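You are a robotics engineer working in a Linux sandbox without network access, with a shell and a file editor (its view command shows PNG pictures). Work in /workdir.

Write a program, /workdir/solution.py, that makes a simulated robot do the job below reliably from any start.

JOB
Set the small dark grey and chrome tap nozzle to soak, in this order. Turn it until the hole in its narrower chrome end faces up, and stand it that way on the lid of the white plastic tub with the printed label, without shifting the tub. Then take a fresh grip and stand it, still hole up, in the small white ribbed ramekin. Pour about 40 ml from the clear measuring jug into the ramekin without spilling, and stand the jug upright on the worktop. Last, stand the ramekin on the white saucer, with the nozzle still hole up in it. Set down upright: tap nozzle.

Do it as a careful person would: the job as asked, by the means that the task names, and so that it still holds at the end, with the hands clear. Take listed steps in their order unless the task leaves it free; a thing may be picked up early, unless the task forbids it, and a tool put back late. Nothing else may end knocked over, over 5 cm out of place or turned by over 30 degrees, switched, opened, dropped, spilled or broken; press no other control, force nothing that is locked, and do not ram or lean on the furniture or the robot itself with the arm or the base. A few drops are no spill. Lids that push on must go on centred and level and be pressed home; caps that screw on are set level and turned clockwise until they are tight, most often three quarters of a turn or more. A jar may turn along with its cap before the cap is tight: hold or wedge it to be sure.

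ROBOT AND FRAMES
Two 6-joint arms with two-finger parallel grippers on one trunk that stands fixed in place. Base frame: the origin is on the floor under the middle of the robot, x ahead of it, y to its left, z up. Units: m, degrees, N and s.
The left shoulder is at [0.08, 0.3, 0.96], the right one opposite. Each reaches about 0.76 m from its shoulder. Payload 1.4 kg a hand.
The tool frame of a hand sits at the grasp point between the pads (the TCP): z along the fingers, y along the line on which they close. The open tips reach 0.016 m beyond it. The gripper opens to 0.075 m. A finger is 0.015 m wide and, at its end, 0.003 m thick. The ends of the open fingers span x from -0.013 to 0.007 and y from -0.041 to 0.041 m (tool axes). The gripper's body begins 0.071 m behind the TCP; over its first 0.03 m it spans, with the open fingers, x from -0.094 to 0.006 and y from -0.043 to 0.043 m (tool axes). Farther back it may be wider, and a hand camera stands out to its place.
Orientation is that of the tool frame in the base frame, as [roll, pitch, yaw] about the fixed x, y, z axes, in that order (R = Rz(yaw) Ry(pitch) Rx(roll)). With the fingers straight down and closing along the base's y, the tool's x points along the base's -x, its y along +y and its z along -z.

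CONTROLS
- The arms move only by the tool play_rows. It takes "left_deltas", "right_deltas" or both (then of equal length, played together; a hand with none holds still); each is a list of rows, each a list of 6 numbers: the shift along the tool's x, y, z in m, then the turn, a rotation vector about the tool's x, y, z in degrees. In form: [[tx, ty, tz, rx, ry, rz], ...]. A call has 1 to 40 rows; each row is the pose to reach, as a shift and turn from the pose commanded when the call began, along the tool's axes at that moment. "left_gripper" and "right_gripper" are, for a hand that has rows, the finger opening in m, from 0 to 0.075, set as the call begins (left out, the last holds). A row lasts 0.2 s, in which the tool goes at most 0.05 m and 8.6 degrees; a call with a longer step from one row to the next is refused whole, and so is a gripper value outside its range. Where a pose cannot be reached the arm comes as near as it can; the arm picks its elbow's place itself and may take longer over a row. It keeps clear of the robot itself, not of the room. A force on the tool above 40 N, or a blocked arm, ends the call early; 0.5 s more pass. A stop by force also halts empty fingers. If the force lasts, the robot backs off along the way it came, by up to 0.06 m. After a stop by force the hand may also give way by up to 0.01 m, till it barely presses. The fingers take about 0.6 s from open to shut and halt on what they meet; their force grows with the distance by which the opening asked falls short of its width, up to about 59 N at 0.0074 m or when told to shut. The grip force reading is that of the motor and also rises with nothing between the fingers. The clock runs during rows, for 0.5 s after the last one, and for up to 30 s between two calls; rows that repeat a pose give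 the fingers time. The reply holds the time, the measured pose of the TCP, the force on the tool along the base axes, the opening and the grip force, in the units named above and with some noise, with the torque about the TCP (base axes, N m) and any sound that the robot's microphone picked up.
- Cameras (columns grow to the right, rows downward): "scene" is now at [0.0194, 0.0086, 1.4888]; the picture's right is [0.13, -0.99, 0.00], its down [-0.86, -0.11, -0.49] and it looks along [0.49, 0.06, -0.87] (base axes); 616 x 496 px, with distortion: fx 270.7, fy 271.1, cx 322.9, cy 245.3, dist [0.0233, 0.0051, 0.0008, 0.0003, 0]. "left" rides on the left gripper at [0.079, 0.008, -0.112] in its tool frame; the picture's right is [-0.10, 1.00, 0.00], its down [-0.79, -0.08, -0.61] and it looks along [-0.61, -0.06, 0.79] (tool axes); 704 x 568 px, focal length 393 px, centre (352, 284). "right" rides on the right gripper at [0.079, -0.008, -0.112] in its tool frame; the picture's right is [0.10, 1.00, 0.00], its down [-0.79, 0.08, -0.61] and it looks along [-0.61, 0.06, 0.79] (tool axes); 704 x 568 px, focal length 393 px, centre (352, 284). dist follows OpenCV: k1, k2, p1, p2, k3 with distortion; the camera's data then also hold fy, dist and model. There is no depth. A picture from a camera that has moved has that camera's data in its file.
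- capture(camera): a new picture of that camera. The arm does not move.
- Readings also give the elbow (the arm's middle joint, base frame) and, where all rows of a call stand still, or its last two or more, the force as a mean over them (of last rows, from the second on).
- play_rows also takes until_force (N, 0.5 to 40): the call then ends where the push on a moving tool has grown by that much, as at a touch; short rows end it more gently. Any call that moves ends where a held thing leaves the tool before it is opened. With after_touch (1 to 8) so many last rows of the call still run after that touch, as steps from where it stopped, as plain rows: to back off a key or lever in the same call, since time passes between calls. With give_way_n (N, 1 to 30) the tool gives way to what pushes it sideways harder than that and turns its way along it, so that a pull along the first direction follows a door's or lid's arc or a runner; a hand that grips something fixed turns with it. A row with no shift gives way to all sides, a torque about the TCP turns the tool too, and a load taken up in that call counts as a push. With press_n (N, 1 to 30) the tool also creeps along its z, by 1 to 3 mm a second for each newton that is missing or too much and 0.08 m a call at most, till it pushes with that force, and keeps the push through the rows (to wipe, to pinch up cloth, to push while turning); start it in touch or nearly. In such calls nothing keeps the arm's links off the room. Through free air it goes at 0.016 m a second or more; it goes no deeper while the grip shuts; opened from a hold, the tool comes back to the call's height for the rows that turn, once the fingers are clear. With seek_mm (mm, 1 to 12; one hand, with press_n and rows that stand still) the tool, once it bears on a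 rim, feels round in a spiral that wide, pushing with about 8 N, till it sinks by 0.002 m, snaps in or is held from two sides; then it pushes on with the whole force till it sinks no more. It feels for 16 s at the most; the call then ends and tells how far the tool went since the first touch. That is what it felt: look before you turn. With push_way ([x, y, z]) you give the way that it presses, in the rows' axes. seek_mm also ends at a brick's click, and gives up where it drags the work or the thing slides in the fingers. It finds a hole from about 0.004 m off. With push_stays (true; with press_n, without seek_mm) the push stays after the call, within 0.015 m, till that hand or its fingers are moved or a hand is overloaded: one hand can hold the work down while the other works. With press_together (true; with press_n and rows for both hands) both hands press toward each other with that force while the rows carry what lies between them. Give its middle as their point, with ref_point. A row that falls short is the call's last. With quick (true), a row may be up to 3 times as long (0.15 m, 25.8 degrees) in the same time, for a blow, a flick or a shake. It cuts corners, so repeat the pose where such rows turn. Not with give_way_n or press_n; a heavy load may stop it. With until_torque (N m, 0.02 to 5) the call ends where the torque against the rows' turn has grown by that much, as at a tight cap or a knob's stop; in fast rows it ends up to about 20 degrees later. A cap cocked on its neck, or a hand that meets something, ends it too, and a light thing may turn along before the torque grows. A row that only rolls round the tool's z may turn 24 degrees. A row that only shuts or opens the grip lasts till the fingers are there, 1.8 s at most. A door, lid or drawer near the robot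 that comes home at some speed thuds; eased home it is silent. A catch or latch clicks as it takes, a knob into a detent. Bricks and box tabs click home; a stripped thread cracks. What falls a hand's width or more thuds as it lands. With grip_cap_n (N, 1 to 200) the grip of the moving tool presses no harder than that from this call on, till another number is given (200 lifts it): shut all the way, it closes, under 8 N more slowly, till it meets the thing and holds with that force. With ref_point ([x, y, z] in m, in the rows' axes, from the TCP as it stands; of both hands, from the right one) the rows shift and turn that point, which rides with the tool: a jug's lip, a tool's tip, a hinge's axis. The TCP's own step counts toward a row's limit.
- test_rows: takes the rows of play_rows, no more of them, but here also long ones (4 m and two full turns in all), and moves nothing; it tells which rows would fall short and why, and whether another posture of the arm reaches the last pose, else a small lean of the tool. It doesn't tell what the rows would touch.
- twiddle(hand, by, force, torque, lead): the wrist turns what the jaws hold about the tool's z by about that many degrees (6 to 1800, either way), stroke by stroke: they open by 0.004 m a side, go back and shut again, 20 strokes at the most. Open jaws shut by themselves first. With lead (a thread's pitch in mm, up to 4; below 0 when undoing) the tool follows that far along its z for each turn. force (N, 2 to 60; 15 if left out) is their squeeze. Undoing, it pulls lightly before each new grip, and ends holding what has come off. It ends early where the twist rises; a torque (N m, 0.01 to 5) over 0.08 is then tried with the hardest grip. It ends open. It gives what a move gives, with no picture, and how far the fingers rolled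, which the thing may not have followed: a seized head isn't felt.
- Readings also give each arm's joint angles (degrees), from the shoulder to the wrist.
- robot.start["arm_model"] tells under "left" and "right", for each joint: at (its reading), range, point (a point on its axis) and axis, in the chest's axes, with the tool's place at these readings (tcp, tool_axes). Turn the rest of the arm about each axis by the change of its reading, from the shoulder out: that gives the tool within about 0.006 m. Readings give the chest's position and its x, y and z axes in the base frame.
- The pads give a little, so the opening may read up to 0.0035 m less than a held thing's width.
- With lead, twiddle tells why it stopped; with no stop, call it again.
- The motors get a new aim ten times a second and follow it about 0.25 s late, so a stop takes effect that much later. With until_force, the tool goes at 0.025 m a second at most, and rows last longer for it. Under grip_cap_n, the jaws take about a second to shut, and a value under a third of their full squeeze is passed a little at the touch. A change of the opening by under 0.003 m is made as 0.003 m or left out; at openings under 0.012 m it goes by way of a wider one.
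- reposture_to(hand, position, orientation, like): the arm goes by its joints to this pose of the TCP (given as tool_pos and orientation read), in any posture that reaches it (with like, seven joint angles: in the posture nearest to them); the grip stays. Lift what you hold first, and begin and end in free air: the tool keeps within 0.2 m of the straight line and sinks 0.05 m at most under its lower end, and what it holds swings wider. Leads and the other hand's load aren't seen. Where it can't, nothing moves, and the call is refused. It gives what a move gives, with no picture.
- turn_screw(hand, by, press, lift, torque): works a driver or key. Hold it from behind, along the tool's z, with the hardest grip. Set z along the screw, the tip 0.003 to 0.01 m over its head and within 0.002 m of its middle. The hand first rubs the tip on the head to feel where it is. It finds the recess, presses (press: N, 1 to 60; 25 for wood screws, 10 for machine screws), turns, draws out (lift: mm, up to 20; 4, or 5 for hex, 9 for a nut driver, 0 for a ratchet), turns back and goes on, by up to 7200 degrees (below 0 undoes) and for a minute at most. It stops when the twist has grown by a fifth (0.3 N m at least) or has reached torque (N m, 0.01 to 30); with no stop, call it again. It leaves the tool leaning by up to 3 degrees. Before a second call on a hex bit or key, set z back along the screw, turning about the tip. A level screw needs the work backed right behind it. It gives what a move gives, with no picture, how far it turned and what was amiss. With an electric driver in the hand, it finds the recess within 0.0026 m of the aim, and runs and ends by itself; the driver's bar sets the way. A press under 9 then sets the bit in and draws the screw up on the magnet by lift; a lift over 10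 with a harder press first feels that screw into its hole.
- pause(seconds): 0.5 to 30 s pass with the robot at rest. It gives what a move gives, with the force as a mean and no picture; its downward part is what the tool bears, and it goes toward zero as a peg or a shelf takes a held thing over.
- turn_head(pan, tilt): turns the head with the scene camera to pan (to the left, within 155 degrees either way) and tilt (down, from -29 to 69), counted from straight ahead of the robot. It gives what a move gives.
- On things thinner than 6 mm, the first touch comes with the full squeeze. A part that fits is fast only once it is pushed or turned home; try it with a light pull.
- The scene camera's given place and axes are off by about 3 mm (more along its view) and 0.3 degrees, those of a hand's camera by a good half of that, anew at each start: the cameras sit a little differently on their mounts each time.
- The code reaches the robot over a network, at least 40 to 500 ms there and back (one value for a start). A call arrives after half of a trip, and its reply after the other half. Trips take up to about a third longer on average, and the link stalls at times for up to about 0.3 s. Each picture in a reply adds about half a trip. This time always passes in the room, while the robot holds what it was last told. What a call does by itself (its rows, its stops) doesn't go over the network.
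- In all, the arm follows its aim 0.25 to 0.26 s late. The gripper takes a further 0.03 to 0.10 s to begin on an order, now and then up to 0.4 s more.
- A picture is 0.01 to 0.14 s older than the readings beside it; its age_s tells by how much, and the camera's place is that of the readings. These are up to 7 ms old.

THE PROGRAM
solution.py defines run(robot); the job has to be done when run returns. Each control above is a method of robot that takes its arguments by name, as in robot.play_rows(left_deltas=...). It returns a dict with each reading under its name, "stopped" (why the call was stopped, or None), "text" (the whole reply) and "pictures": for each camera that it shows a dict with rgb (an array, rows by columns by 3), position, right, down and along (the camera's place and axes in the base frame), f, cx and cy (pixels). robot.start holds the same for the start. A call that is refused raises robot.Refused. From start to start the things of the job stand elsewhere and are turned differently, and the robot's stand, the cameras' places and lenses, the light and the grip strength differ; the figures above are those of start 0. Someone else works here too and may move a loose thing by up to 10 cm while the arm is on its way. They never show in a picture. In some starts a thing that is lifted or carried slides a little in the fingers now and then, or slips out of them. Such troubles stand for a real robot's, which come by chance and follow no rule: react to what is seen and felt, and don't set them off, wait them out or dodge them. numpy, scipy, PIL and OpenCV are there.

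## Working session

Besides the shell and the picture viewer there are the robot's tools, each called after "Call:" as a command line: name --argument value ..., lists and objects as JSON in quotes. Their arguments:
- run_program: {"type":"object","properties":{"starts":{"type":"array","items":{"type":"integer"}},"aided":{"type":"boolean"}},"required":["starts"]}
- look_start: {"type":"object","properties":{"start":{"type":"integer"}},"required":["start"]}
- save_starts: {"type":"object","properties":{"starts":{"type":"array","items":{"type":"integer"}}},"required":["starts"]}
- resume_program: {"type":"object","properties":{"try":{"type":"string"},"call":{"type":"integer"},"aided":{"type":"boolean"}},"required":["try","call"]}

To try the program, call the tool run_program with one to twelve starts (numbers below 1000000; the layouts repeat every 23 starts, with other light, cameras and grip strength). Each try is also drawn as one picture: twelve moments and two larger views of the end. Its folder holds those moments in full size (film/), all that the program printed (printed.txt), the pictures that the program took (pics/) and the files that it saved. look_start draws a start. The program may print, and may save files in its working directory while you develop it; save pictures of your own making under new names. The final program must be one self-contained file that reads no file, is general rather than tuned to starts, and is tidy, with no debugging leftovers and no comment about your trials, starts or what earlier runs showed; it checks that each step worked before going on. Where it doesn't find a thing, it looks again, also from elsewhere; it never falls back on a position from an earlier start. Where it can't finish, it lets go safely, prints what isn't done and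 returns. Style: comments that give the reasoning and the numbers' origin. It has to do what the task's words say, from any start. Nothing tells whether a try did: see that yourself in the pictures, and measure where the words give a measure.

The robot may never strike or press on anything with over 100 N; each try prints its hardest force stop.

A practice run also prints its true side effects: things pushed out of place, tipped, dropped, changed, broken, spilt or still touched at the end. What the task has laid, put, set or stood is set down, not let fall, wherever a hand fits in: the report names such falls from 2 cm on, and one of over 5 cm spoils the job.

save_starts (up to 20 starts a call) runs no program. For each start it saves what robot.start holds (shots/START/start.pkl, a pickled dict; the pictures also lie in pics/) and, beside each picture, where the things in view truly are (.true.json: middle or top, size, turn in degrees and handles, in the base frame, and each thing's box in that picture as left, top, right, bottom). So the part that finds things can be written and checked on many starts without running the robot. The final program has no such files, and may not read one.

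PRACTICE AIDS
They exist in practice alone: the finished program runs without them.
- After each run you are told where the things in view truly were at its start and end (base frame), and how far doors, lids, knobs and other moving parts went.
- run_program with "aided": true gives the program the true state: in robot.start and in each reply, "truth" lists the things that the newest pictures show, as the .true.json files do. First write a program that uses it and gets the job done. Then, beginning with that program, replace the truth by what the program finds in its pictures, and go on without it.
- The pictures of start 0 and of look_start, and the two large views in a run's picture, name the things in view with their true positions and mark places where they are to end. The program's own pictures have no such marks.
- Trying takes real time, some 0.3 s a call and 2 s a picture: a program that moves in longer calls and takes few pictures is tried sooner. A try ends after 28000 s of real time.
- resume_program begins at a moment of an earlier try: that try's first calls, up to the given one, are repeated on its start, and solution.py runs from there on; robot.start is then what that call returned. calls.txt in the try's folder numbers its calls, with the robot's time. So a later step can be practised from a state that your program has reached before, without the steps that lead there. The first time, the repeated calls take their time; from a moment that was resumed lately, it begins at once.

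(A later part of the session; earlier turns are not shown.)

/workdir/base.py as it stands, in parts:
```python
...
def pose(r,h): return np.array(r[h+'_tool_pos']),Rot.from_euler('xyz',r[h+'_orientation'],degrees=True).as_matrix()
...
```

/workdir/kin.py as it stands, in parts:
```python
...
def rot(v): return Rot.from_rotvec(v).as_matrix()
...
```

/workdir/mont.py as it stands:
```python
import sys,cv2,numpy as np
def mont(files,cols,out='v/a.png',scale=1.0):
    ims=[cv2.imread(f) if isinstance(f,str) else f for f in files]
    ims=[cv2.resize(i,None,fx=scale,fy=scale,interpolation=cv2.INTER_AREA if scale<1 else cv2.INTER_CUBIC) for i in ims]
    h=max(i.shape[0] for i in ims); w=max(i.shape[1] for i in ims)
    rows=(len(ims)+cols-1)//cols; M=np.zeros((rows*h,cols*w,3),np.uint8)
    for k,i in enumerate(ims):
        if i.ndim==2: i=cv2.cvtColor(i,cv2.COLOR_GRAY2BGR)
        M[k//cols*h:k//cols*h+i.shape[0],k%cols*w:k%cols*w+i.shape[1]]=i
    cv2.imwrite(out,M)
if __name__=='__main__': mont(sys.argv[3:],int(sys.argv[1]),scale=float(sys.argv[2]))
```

View /workdir/v/b.png

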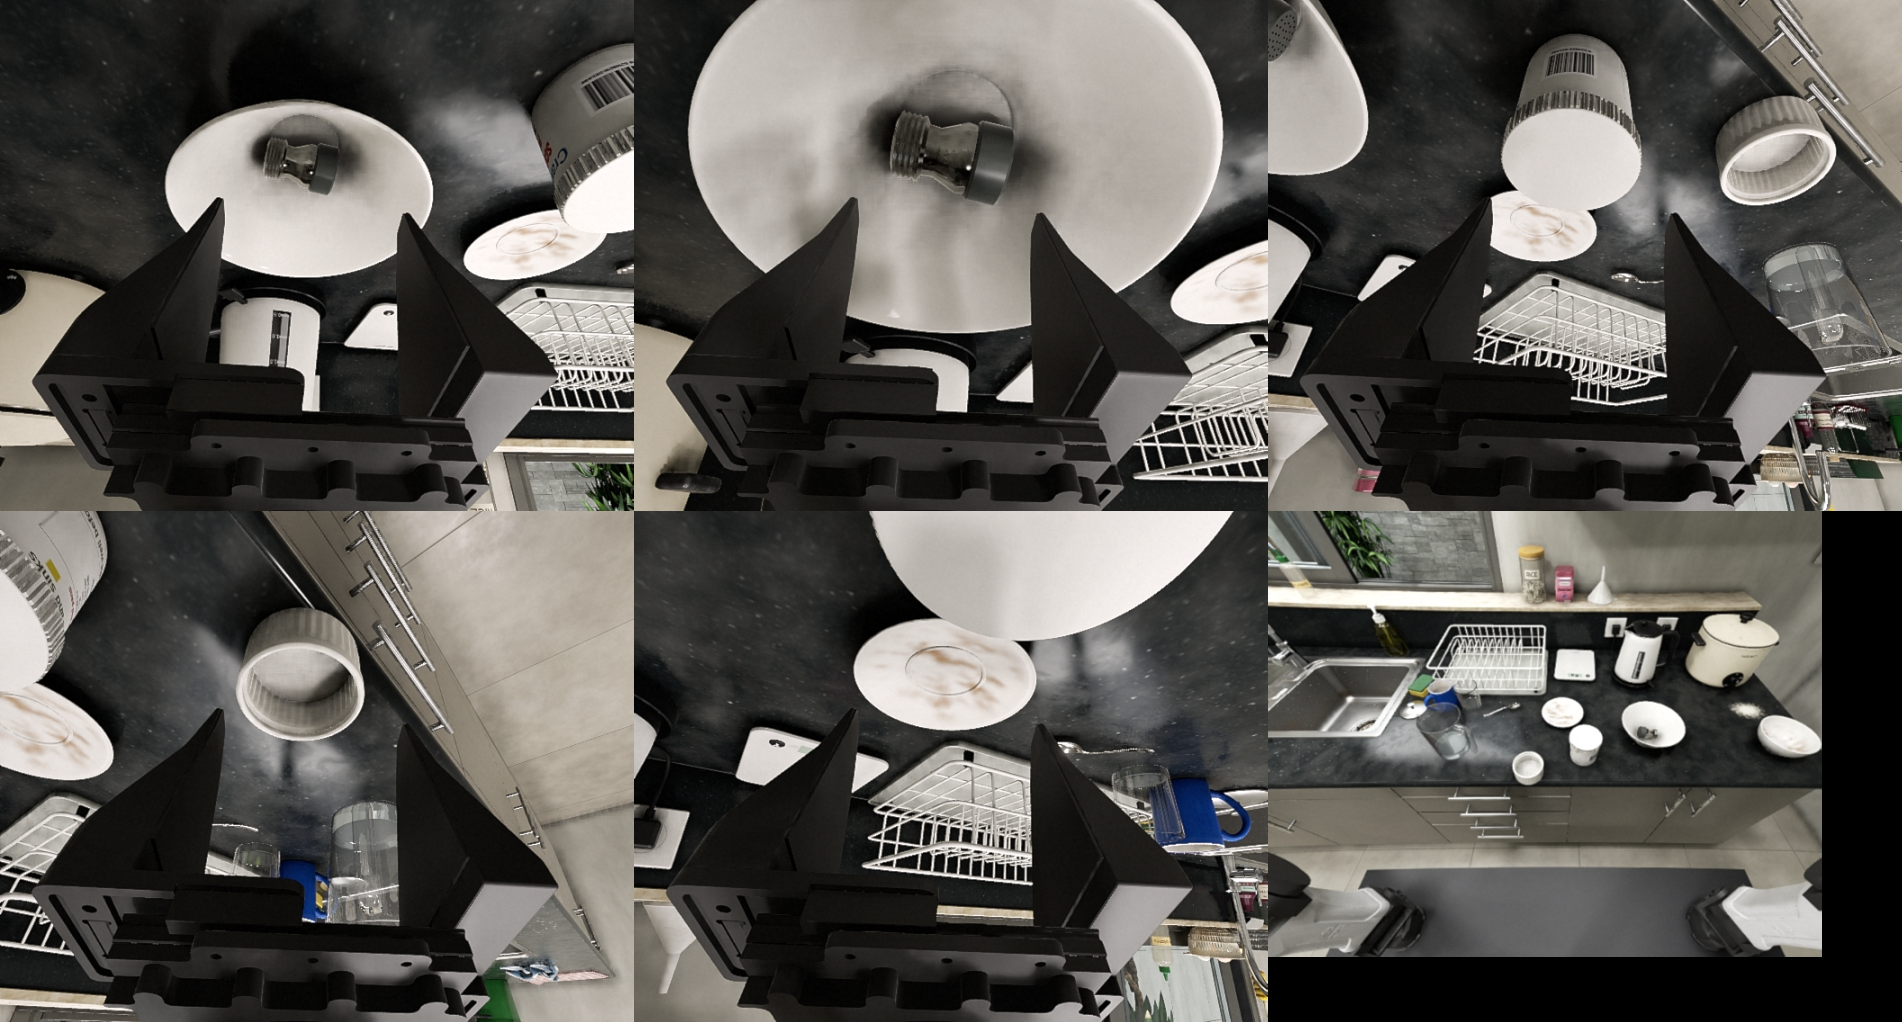

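View /workdir/v/a.png

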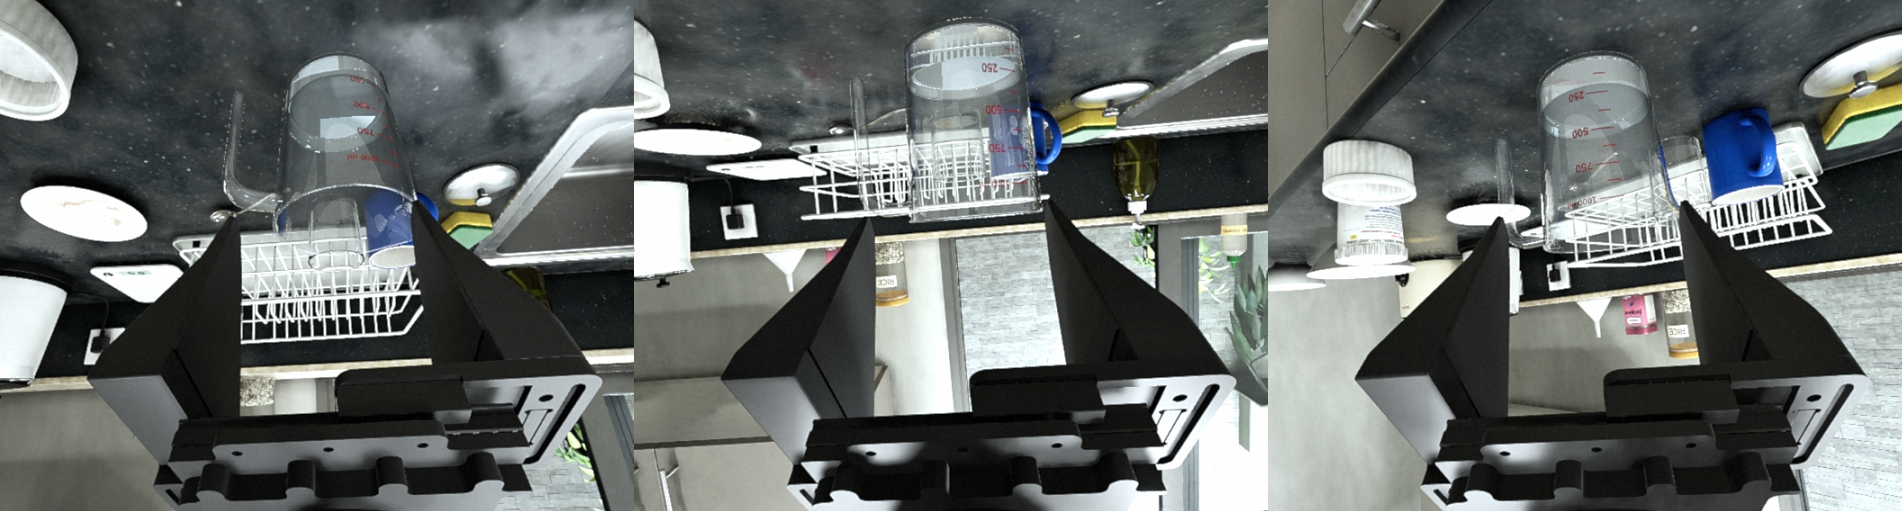

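```bash
cd /workdir; python3 -c "
from mont import *
P='runs/004_start0/pics/'
def c(f,x0,y0,w,s):
    im=cv2.imread(P+f)[y0:y0+w,x0:x0+w][::-1,::-1]; return cv2.resize(im,(s,s),interpolation=cv2.INTER_CUBIC)
mont([c('010_right.png',260,90,180,620),c('019_right.png',200,0,290,620),c('028_left.png',220,40,290,620),c('031_left.png',210,0,290,620),c('033_left.png',220,30,290,620),c('005_scene.png',140,185,110,620)[::-1,::-1]],3)
"; ls runs/004_start0/film
```

```text
00_0s.png
01_6s.png
02_6s.png
03_7s.png
04_13s.png
05_20s.png
06_20s.png
07_26s.png
08_32s.png
09_38s.png
10_38s.png
11_42s.png
```

View /workdir/v/a.png

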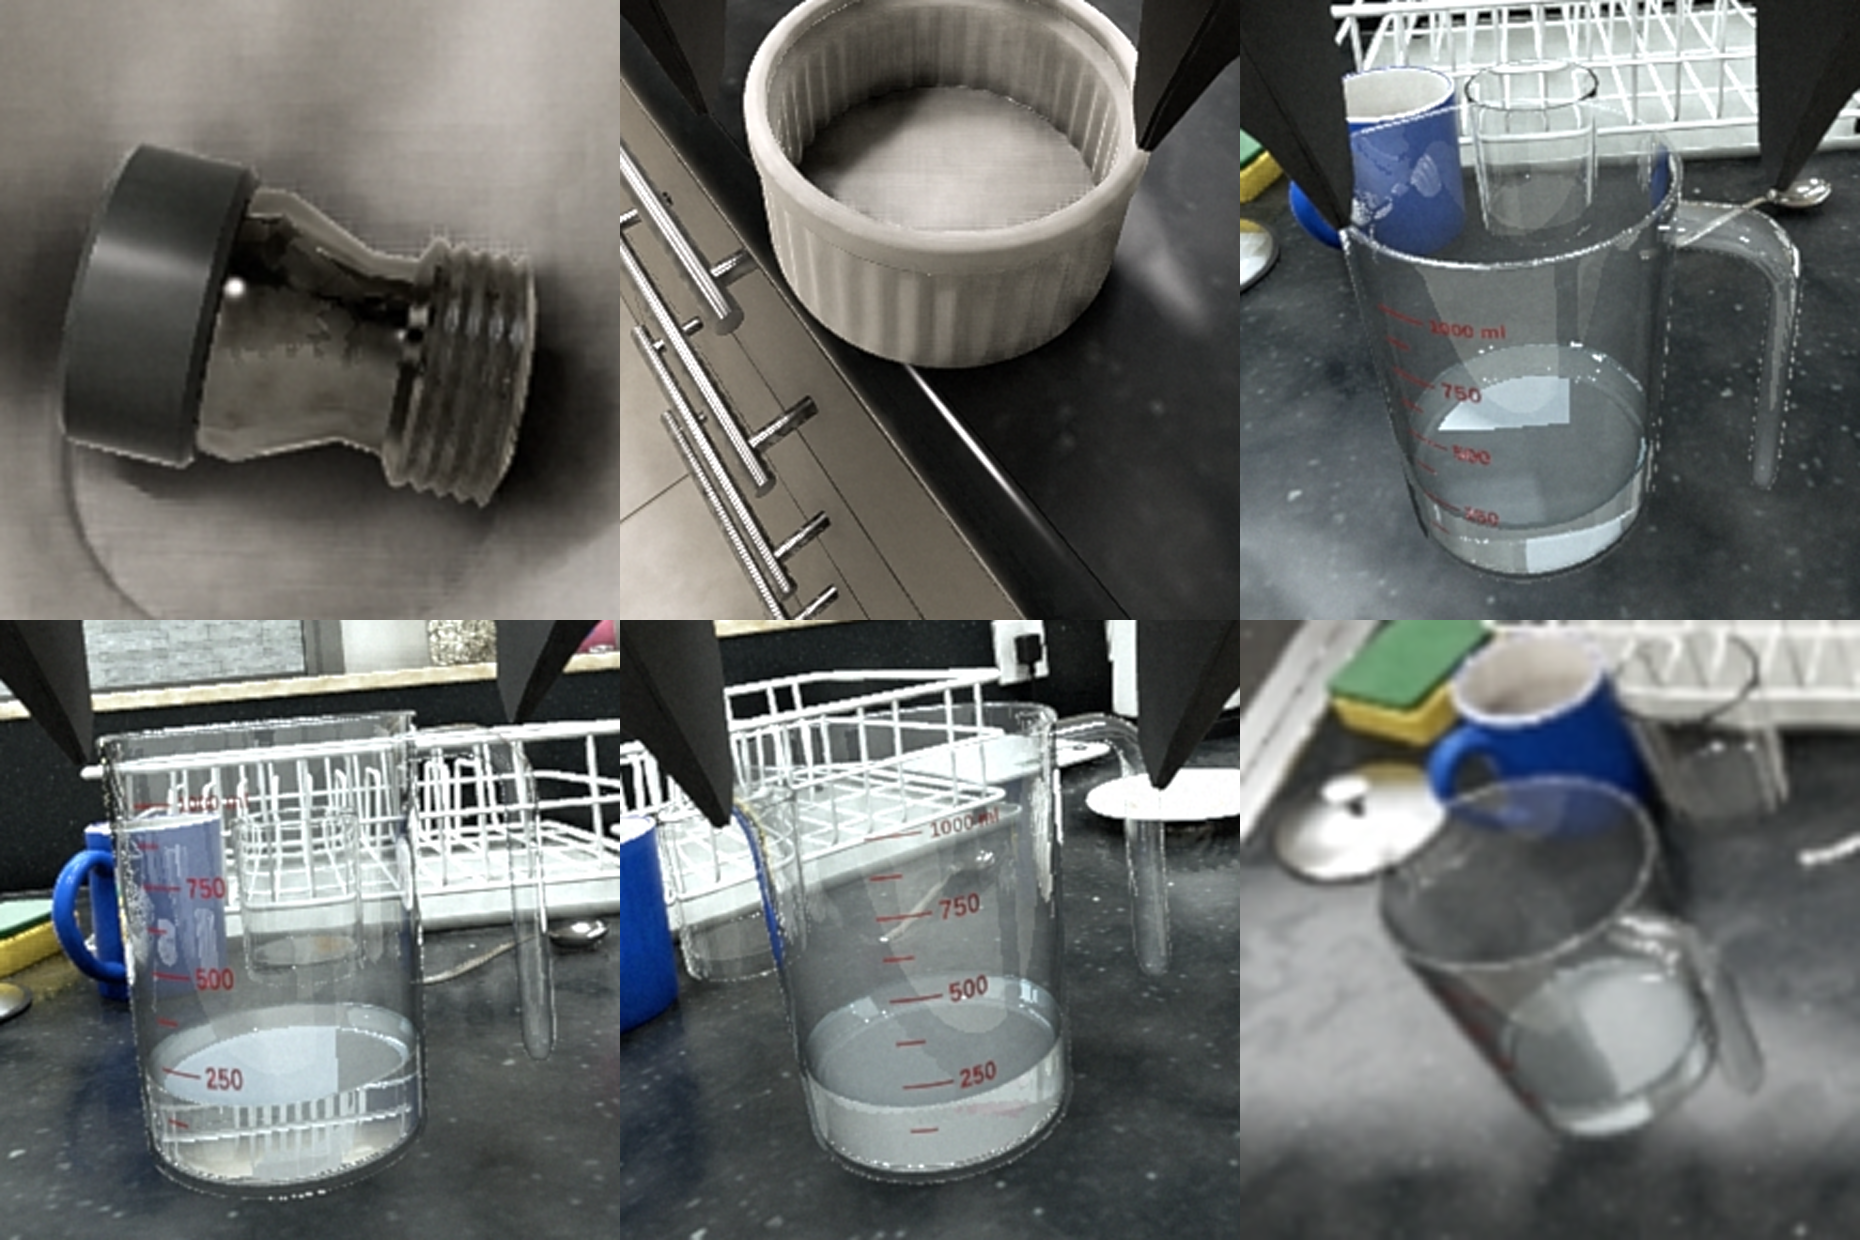

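View /workdir/runs/004_start0/film.png

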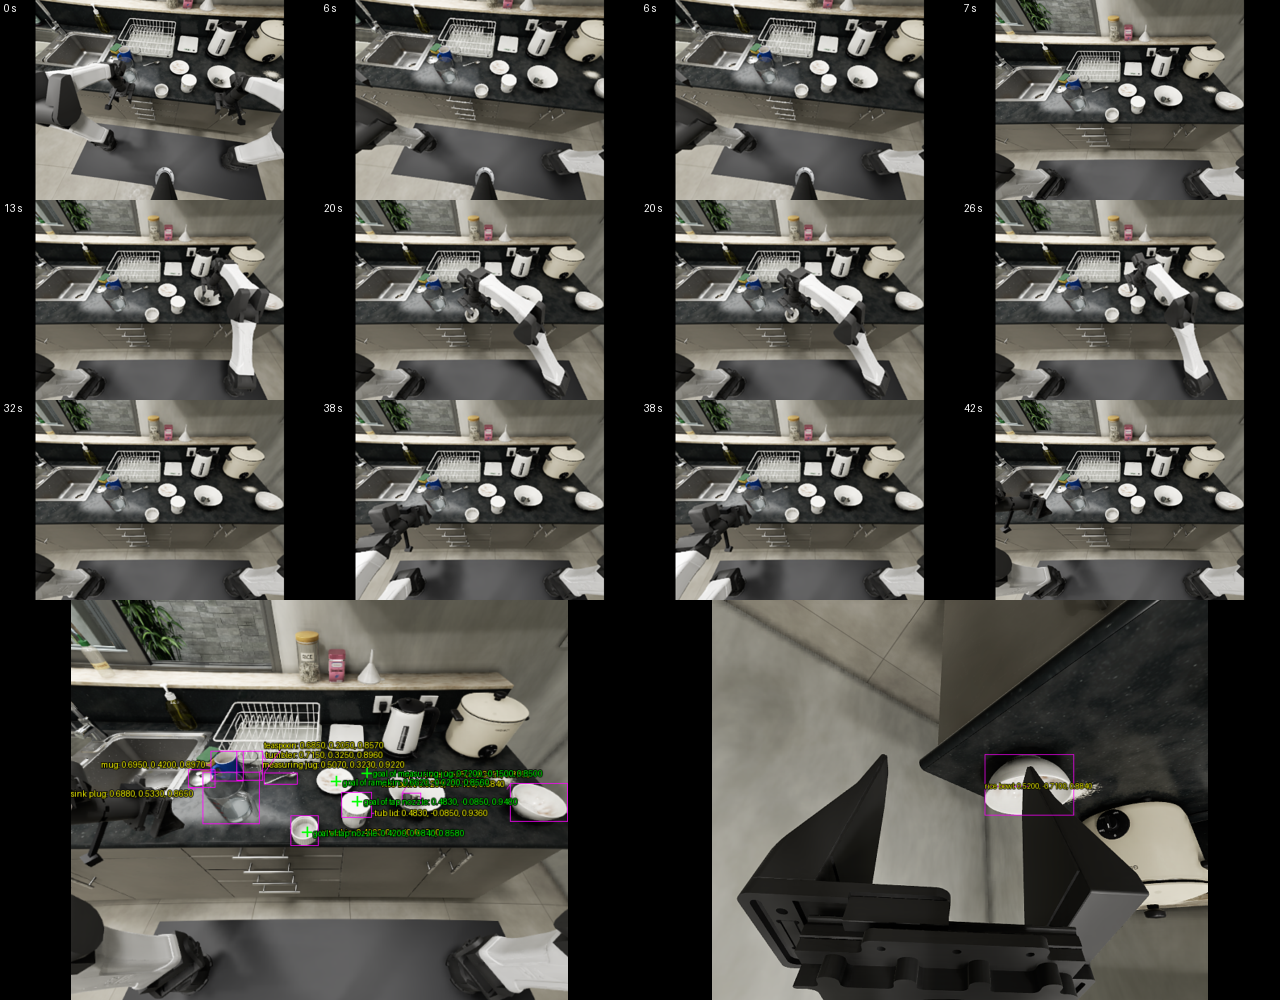

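```bash
cd /workdir; cat > cam.py <<'E'
class Cam:
    def __init__(s,pic):
        s.rgb=pic['rgb']; s.p=np.array(pic['position'],float)
        s.R=Rot.from_matrix(np.array([pic['right'],pic['down'],pic['along']]).T).as_matrix()
        s.K=np.array([[pic['f'],0,pic['cx']-0.5],[0,pic.get('fy',pic['f']),pic['cy']-0.5],[0,0,1]]); s.dist=np.array(pic.get('dist',np.zeros(5)),float)
    def px(s,P,p=None,R=None):
        Q=(np.asarray(P,float)-(s.p if p is None else p))@(s.R if R is None else R); z=np.maximum(Q[...,2],1e-3); x=Q[...,0]/z; y=Q[...,1]/z
        k1,k2,p1,p2,k3=s.dist; r2=x*x+y*y; g=1+r2*(k1+r2*(k2+r2*k3))
        return np.stack([(x*g+2*p1*x*y+p2*(r2+2*x*x))*s.K[0,0]+s.K[0,2],(y*g+p1*(r2+2*y*y)+2*p2*x*y)*s.K[1,1]+s.K[1,2]],-1)
    def ray(s,uv):
        n=cv2.undistortPoints(np.asarray(uv,float).reshape(-1,1,2),s.K,s.dist).reshape(-1,2)
        return np.c_[n,np.ones(len(n))]@s.R.T
    def hit(s,uv,z):
        d=s.ray(uv); return s.p+d*((z-s.p[2])/d[:,2])[:,None]
def ring(c,r,z,n=90):
    a=np.arange(n)*2*np.pi/n; return np.c_[c[0]+r*np.cos(a),c[1]+r*np.sin(a),np.full(n,z)]
E
cat > lib.py <<'E'
exec(open('/workdir/kin.py').read()); exec(open('/workdir/base.py').read()); exec(open('/workdir/cam.py').read())
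from mont import mont
np.set_printoptions(precision=4,suppress=True,linewidth=160)
def draw(im,uv,col=(0,255,0),s=1):
    for u,v in np.reshape(uv,(-1,2)):
        if abs(u)<5000 and abs(v)<5000: cv2.circle(im,(int(round((u+.5)*s-.5)),int(round((v+.5)*s-.5))),1,col,-1)
E
python3 -c "
from lib import *
L=pickle.load(open('runs/004_start0/log.pkl','rb'))
ims=[];last=None
for tag,r in L:
    for n,p in r['pictures'].items():
        c=Cam(p); im=c.rgb[...,::-1].copy()
        for P in (ring([.55,-.3],.094,.935),ring([.483,-.085],.047,.945),ring([.42,.084],.044,.896),ring([.662,-.02],.07,.868),ring([.507,.323],.058,.995),ring([.507,.323],.05,.85)): draw(im,c.px(P))
        for t in r['truth']:
            if 'box' in t and n!='scene': cv2.rectangle(im,tuple(t['box'][:2]),tuple(t['box'][2:]),(255,0,255),1)
        if tag=='tub': print(r['truth'], p.keys())
        if tag in('noz1','noz2','tub','ram','jug1','jug3') and tag not in [a for a,b in ims]: ims.append((tag,im))
mont([b for a,b in ims],3,scale=0.8)
"
```

```text
[{'name': 'tap nozzle', 'centre': [0.555, -0.302, 0.876], 'size': [0.041, 0.039, 0.058], 'yaw': 159.0, 'tilt': 95, 'foot_top_z': [0.848, 0.905]}, {'name': 'tub lid', 'centre': [0.483, -0.085, 0.936], 'size': [0.096, 0.094, 0.017], 'yaw': 131.0, 'tilt': 0, 'foot_top_z': [0.928, 0.945]}, {'name': 'ramekin', 'top': [0.42, 0.084, 0.858], 'size': [0.058, 0.058], 'yaw': -98.0}, {'name': 'measuring jug', 'centre': [0.507, 0.323, 0.922], 'size': [0.173, 0.12, 0.145], 'yaw': -115.0, 'tilt': 0, 'foot_top_z': [0.85, 0.995], 'handles': [[0.473, 0.25, 0.93]]}, {'name': 'ramekin', 'centre': [0.42, 0.084, 0.873], 'size': [0.09, 0.088, 0.046], 'yaw': -98.0, 'tilt': 0, 'foot_top_z': [0.85, 0.896]}, {'name': 'right worktop', 'top': [0.72, -0.15, 0.85], 'size': [1.32, 0.62], 'yaw':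 -90.0}, {'name': 'used saucer', 'top': [0.662, -0.02, 0.856], 'size': [0.07, 0.07], 'yaw': -91.0}, {'name': 'scouring paste tub', 'centre': [0.483, -0.085, 0.896], 'size': [0.089, 0.089, 0.092], 'yaw': 131.0, 'tilt': 0, 'foot_top_z': [0.85, 0.942]}, {'name': 'noodle bowl', 'centre': [0.55, -0.3, 0.892], 'size': [0.19, 0.187, 0.085], 'yaw': -90.0, 'tilt': 0, 'foot_top_z': [0.85, 0.935]}, {'name': 'saucer', 'centre': [0.662, -0.02, 0.86], 'size': [0.15, 0.148, 0.02], 'yaw': -91.0, 'tilt': 0, 'foot_top_z': [0.85, 0.87]}, {'name': 'teaspoon', 'centre': [0.685, 0.205, 0.857], 'size': [0.14, 0.029, 0.014], 'yaw': -68.0, 'tilt': 0, 'foot_top_z': [0.85, 0.864], 'handles': [[0.678, 0.223, 0.857]]}] dict_keys(['position', 'right', 'down', 'along', 'f', 'cx', 'cy', 'age_s', 'rgb'])
```

View /workdir/v/a.png

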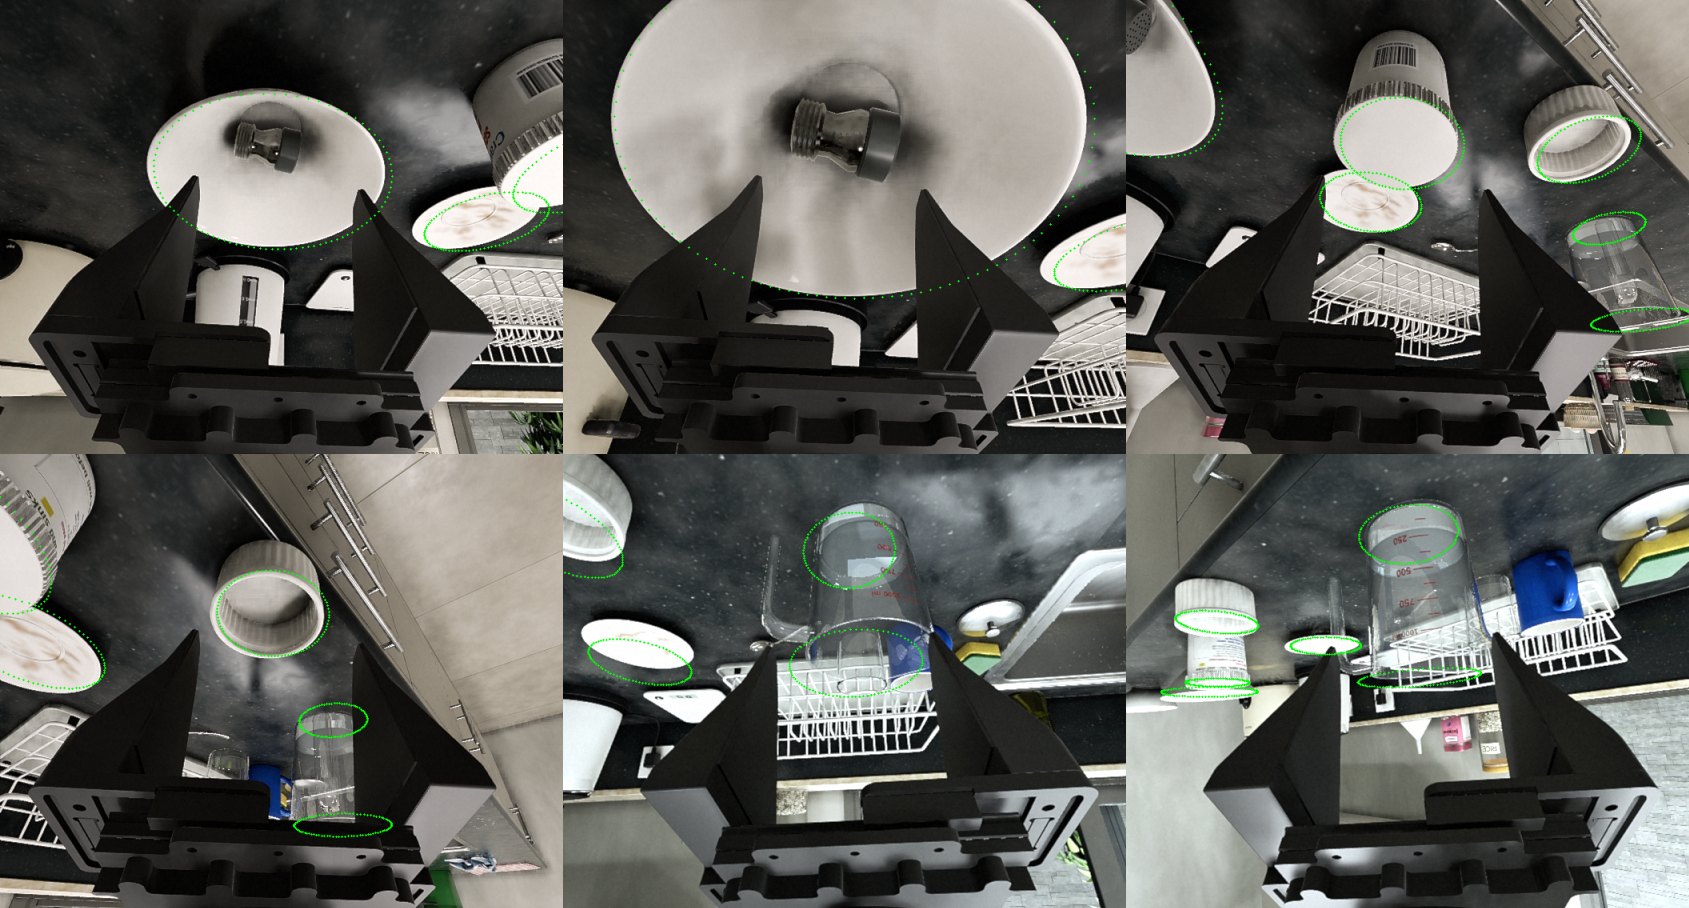

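```bash
cd /workdir; python3 -c "
from lib import *
L=pickle.load(open('runs/004_start0/log.pkl','rb'))
r=[r for t,r in L if t=='jug2' and r['pictures']][0]
c=Cam(r['pictures']['left']); p,R=pose(r,'left')
print(R.T@(c.p-p),(R.T@c.R).T)
im=(255*(c.rgb[...,::-1]/255.)**0.55).astype(np.uint8)
ims=[]
for y in (-0.0375,0.0375):
    xs=np.arange(-0.08,0.04,0.0002); zs=np.arange(-0.11,0.03,0.0002)
    X,Z=np.meshgrid(xs,zs); uv=c.px(np.stack([X,X*0+y,Z],-1)@R.T+p).astype(np.float32)
    w=cv2.remap(im,uv[...,0],uv[...,1],cv2.INTER_LINEAR)
    for x in np.arange(-0.08,0.04,0.01): cv2.line(w,(int((x+.08)/.0002),0),(int((x+.08)/.0002),700),(0,160,0) if abs(x)>1e-6 else (0,0,255),1)
    for z in np.arange(-0.11,0.03,0.01): cv2.line(w,(0,int((z+.11)/.0002)),(600,int((z+.11)/.0002)),(0,160,0) if abs(z)>1e-6 else (0,0,255),1)
    ims.append(w)
mont([im]+ims,3,scale=0.9)
"
```

```text
[ 0.0793  0.0081 -0.1115] [[-0.0954  0.9954  0.0001]
 [-0.7879 -0.0754 -0.6112]
 [-0.6084 -0.0584  0.7915]]
```

View /workdir/v/a.png

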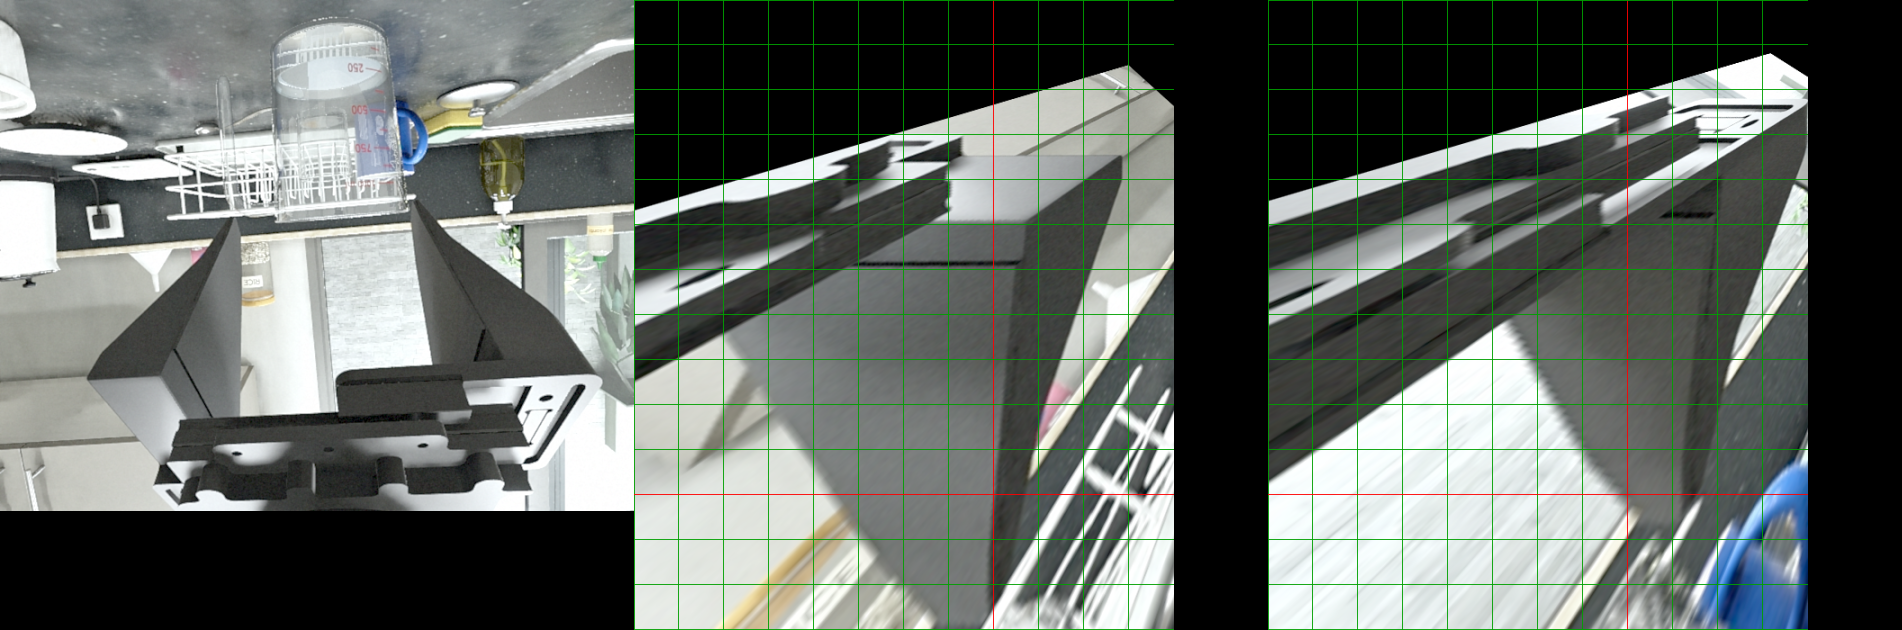

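```bash
cd /workdir; python3 -c "
from lib import *
ims=[]
for h in ('left','right'):
    S=[]
    for i in range(40):
        s=pickle.load(open(f'shots/{i}/start.pkl','rb')); S.append(s['pictures'][h]['rgb'])
        if i<2:
            c=Cam(s['pictures'][h]); p,R=pose(s,h); print(R.T@(c.p-p),(R.T@c.R).T.ravel())
    m=np.median(S,0); im=(255*(m[...,::-1]/255.)**0.6).astype(np.uint8)
    p,R=pose(s,h); c=Cam(s['pictures'][h])
    im=cv2.resize(im[180:500,20:690],None,fx=2,fy=2,interpolation=cv2.INTER_CUBIC)
    for y in(-.0375,.0375):
        draw(im,c.px(np.array([[x,y,z] for x in(-0.02,-0.01,0,0.01) for z in(0.016,0,-0.02,-0.04,-0.06)])@R.T+p)-[20,180],s=2)
    ims.append(im)
mont(ims,1)
"
```

```text
[ 0.0782  0.0079 -0.112 ] [-0.0981  0.9952  0.0011 -0.7868 -0.0769 -0.6124 -0.6093 -0.061   0.7906]
[ 0.0794  0.0073 -0.1119] [-0.0986  0.9951  0.0014 -0.7884 -0.0773 -0.6102 -0.6072 -0.0613  0.7922]
[ 0.0791 -0.0075 -0.1125] [ 0.0972  0.9953  0.0006 -0.7868  0.0772 -0.6123 -0.6095  0.059   0.7906]
[ 0.0785 -0.0081 -0.1128] [ 0.0974  0.9952  0.0008 -0.7876  0.0775 -0.6113 -0.6084  0.0589  0.7914]
```

View /workdir/v/a.png

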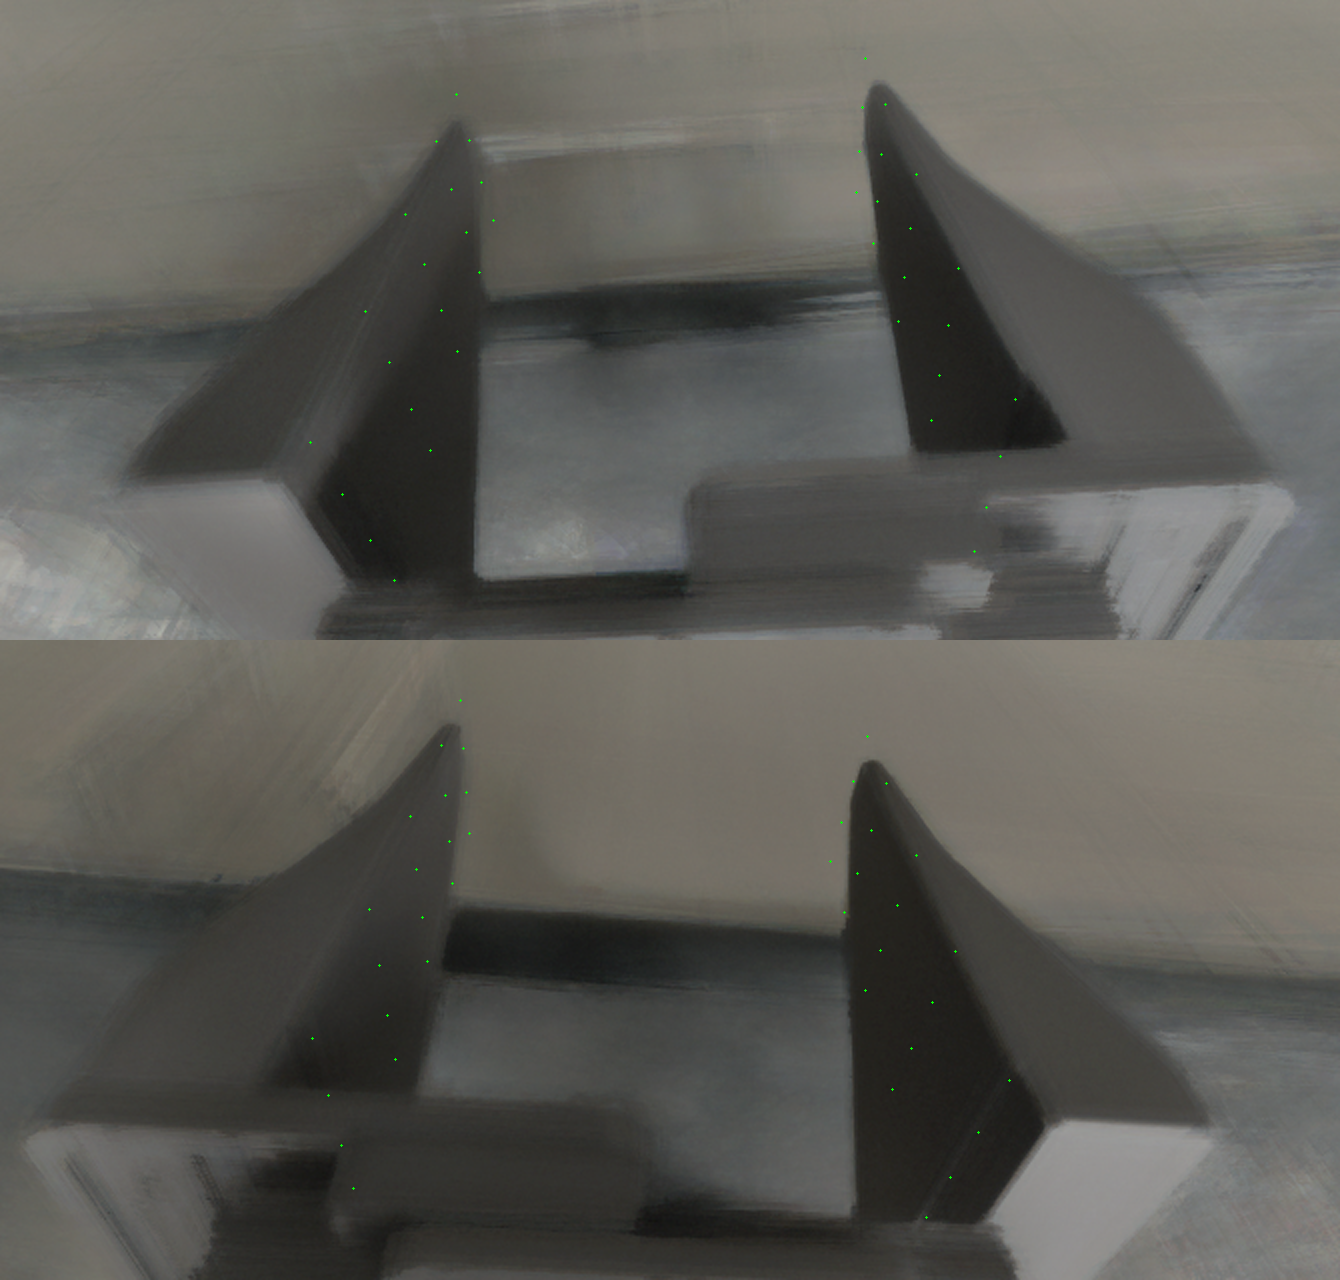

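```bash
cd /workdir; cat > fit.py <<'E'
from scipy.optimize import least_squares
TOP=0.85
SH={'bowl':[(0.036,0.0),(0.062,0.03),(0.095,0.083),(0.094,0.085)],'tub':[(0.040,0.002),(0.0475,0.079),(0.0475,0.093),(0.046,0.095)],
    'ramekin':[(0.040,0.001),(0.045,0.042),(0.0435,0.0455)],'saucer':[(0.075,0.018),(0.074,0.02)]}
def sample(img,uv):
    uv=np.asarray(uv,np.float32); sh=uv.shape[:-1]; uv=uv.reshape(-1,sh[-1],2)
    return cv2.remap(img,uv[...,0],uv[...,1],cv2.INTER_LINEAR,borderMode=cv2.BORDER_REPLICATE).reshape(sh+img.shape[2:])
def outline(cam,rings,c,step=4,n=120):
    P=np.vstack([ring(c,r,TOP+z,n) for r,z in rings]); 
    if (((P-cam.p)@cam.R[:,2])<0.03).any(): return None
    uv=cam.px(P); idx=cv2.convexHull(uv.astype(np.float32),returnPoints=False,clockwise=False)[:,0]
    idx=np.r_[idx,idx[0]]; seg=np.diff(uv[idx],axis=0); ln=np.linalg.norm(seg,axis=1)+1e-9; s=np.r_[0,np.cumsum(ln)]
    t=np.linspace(0,s[-1],int(np.clip(s[-1]/step,24,200)),endpoint=False); k=np.searchsorted(s,t,'right')-1; w=(t-s[k])/ln[k]
    N=np.c_[seg[k,1],-seg[k,0]]/ln[k,None]
    return idx[k],idx[k+1],w,N,uv[idx]
def pts(rings,c,o,n=120):
    P=np.vstack([ring(c,r,TOP+z,n) for r,z in rings]); return P[o[0]]*(1-o[2][:,None])+P[o[1]]*o[2][:,None]
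def edges(g,uv,N,L):
    t=np.arange(-L-1,L+1.1,0.5); pr=sample(g,uv[:,None]+N[:,None]*t[:,None]); d=pr[:,:-4]-pr[:,4:]; t=t[2:-2]
    k=np.clip((d*np.exp(-0.5*(t/L)**2)).argmax(1),1,len(t)-2); i=np.arange(len(k)); a,b,c=d[i,k-1],d[i,k],d[i,k+1]
    return t[k]+0.5*np.clip(0.5*(a-c)/np.minimum(a-2*b+c,-1e-6),-1,1),b
def gmask(h):
    m=np.zeros((568,704),np.uint8)
    poly=np.array([[247,205],[262,215],[262,390],[345,395],[350,440],[430,445],[432,225],[455,222],[510,295],[610,370],[640,420],[640,568],[20,568],[20,400],[85,335],[195,260]])
    cv2.fillPoly(m,[poly],1); return m if h=='right' else m[:,::-1]
def observe(cam,h,objs,L,SH=SH):
    g=cv2.GaussianBlur(cam.rgb.astype(np.float32).mean(2),(0,0),0.7); out=[]
    O={k:outline(cam,SH[k],c) for k,c in objs.items()}; O={k:o for k,o in O.items() if o}
    for k,o in O.items():
        m=gmask(h).copy() if h!='scene' else np.zeros(g.shape,np.uint8)
        for k2,o2 in O.items():
            if k2!=k and np.abs(o2[4]).max()<5000:
                m2=np.zeros_like(m); cv2.fillPoly(m2,[o2[4].astype(np.int32)],1); m|=cv2.dilate(m2,np.ones((7,7),np.uint8))
        m[:3]=m[-3:]=1; m[:,:3]=m[:,-3:]=1
        uv=cam.px(pts(SH[k],objs[k],o)); ok=sample(m,np.clip(uv,-5,2000))==0
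        if ok.sum()<8: continue
        t,b=edges(g,np.clip(uv,-5,2000),o[3],L); ok&=b>12
        if ok.sum()>=8: out.append((k,[a[ok] for a in o[:4]],(uv+o[3]*t[:,None])[ok],b[ok]))
    return out
def locate(cam,h,objs,SH=SH):
    p0,R0=cam.p.copy(),cam.R.copy(); x=np.zeros(6)
    for L in (30,20,10,5,3,3):
        ob=observe(cam,h,objs,L,SH)
        if not ob: return None
        P=np.vstack([pts(SH[k],objs[k],o) for k,o,e,b in ob]); N=np.vstack([o[3] for k,o,e,b in ob]); E=np.vstack([e for k,o,e,b in ob])
        f=lambda x:np.r_[((cam.px(P,p0+x[:3],rot(x[3:])@R0)-E)*N).sum(1),x[:3]/0.01*L/6,x[3:]/0.05*L/6]
        s=least_squares(f,x,loss='cauchy',f_scale=L/6); x=s.x; cam.p=p0+x[:3]; cam.R=rot(x[3:])@R0
    cov=np.linalg.inv(s.jac.T@s.jac)
    return x,ob,np.median(np.abs(s.fun)),np.sqrt(np.diag(cov))
E
echo "exec(open('/workdir/fit.py').read())" >> lib.py
cat > t1.py <<'E'
from lib import *
L=pickle.load(open('runs/004_start0/log.pkl','rb'))
objs={'bowl':[.55,-.3],'tub':[.483,-.085],'ramekin':[.42,.084],'saucer':[.662,-.02]}
ims=[]
for tag,r in L:
    for n,p in r['pictures'].items():
        c=Cam(p); p0=c.p.copy(); res=locate(c,n,objs)
        if res is None: print(tag,'none'); continue
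        x,ob,med,sd=res
        if n!='scene':
            tp,tR=pose(r,n); dt=x[:3]+(rot(x[3:])-np.eye(3))@(tp-p0); rt=tR.T@x[3:]
        else: dt=x[:3]; rt=x[3:]
        print(tag,'dTCP',np.round(dt*1e3,1),'rot',np.round(np.degrees(x[3:]),2),'tool',np.round(np.degrees(rt),2),'med %.2f'%med,'sd',np.round(sd[:3]*1e3,1),np.round(np.degrees(sd[3:]),2),[(k,len(e)) for k,o,e,b in ob])
        im=c.rgb[...,::-1].copy()
        for k,o,e,b in ob: draw(im,c.px(pts(SH[k],objs[k],o)))
        ims.append(im)
mont(ims[1:],4,scale=0.6)
E
python3 t1.py
```

```text
scene dTCP [ 4.2 -0.8 -8.3] rot [-0.37 -0.22 -0.24] tool [-0.37 -0.22 -0.24] med 0.25 sd [4.6 5.9 5.3] [0.35 0.44 0.32] [('bowl', 48), ('tub', 31), ('ramekin', 27), ('saucer', 27)]
noz1 dTCP [-2.5  2.1  2.6] rot [ 1.32 -0.23  0.63] tool [-1.45 -0.24 -0.15] med 0.29 sd [0.2 0.4 0.4] [0.06 0.08 0.08] [('bowl', 162), ('tub', 49), ('saucer', 76)]
noz2 dTCP [-1.6  1.   1. ] rot [ 1.13 -0.61  0.7 ] tool [-1.28 -0.6  -0.37] med 0.28 sd [0.2 0.2 0.3] [0.06 0.1  0.06] [('bowl', 109), ('saucer', 61)]
noz1 dTCP [-2.4  2.1  2.1] rot [ 1.3  -0.15  0.61] tool [-1.42 -0.15 -0.16] med 0.28 sd [0.2 0.4 0.4] [0.05 0.07 0.07] [('bowl', 163), ('tub', 43), ('saucer', 79)]
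tub dTCP [-1.1  2.4 -0.9] rot [0.94 0.13 0.83] tool [-1.12 -0.36 -0.47] med 0.65 sd [0.5 0.5 0.4] [0.09 0.09 0.11] [('bowl', 32), ('tub', 116), ('ramekin', 94), ('saucer', 39)]
ram dTCP [-3.   0.  -3.3] rot [0.48 0.3  1.11] tool [-0.83 -0.13 -0.93] med 0.27 sd [0.6 0.6 0.8] [0.17 0.12 0.11] [('tub', 35), ('ramekin', 79), ('saucer', 64)]
ram2 dTCP [-0.7  6.2 -7.3] rot [-0.21 -0.24  0.12] tool [ 0.28 -0.02 -0.2 ] med 0.20 sd [0.4 0.7 0.6] [0.23 0.11 0.08] [('ramekin', 113), ('saucer', 51)]
ram dTCP [-3.6  0.7 -2.4] rot [0.19 0.56 1.48] tool [-0.88  0.26 -1.3 ] med 0.37 sd [0.5 0.6 0.5] [0.14 0.09 0.1 ] [('tub', 33), ('ramekin', 78), ('saucer', 65)]
sau dTCP [-2.3 -0.4 -0.9] rot [1.13 0.34 0.79] tool [-1.41 -0.15 -0.1 ] med 0.20 sd [0.3 0.4 0.4] [0.21 0.08 0.11] [('tub', 51), ('saucer', 105)]
jug1 dTCP [-6.3 -9.8 -0.8] rot [-0.34 -4.34  1.43] tool [-0.32 -4.35 -1.39] med 0.20 sd [1.3 1.5 3.2] [0.28 0.23 0.1 ] [('ramekin', 53), ('saucer', 82)]
jug2 dTCP [ 57.1 -16.3 -44.2] rot [-12.88   5.54  -1.85] tool [ 8.85  5.65 -9.48] med 0.86 sd [2.5 3.1 2.5] [0.81 0.37 0.51] [('ramekin', 29), ('saucer', 42)]
jug3 dTCP [-8.7  0.4  5.2] rot [ 1.87 -2.65  0.46] tool [-2.49 -1.11  1.82] med 0.33 sd [1.6 2.5 2.5] [0.12 0.18 0.16] [('bowl', 37), ('tub', 20), ('ramekin', 56), ('saucer', 32)]
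```

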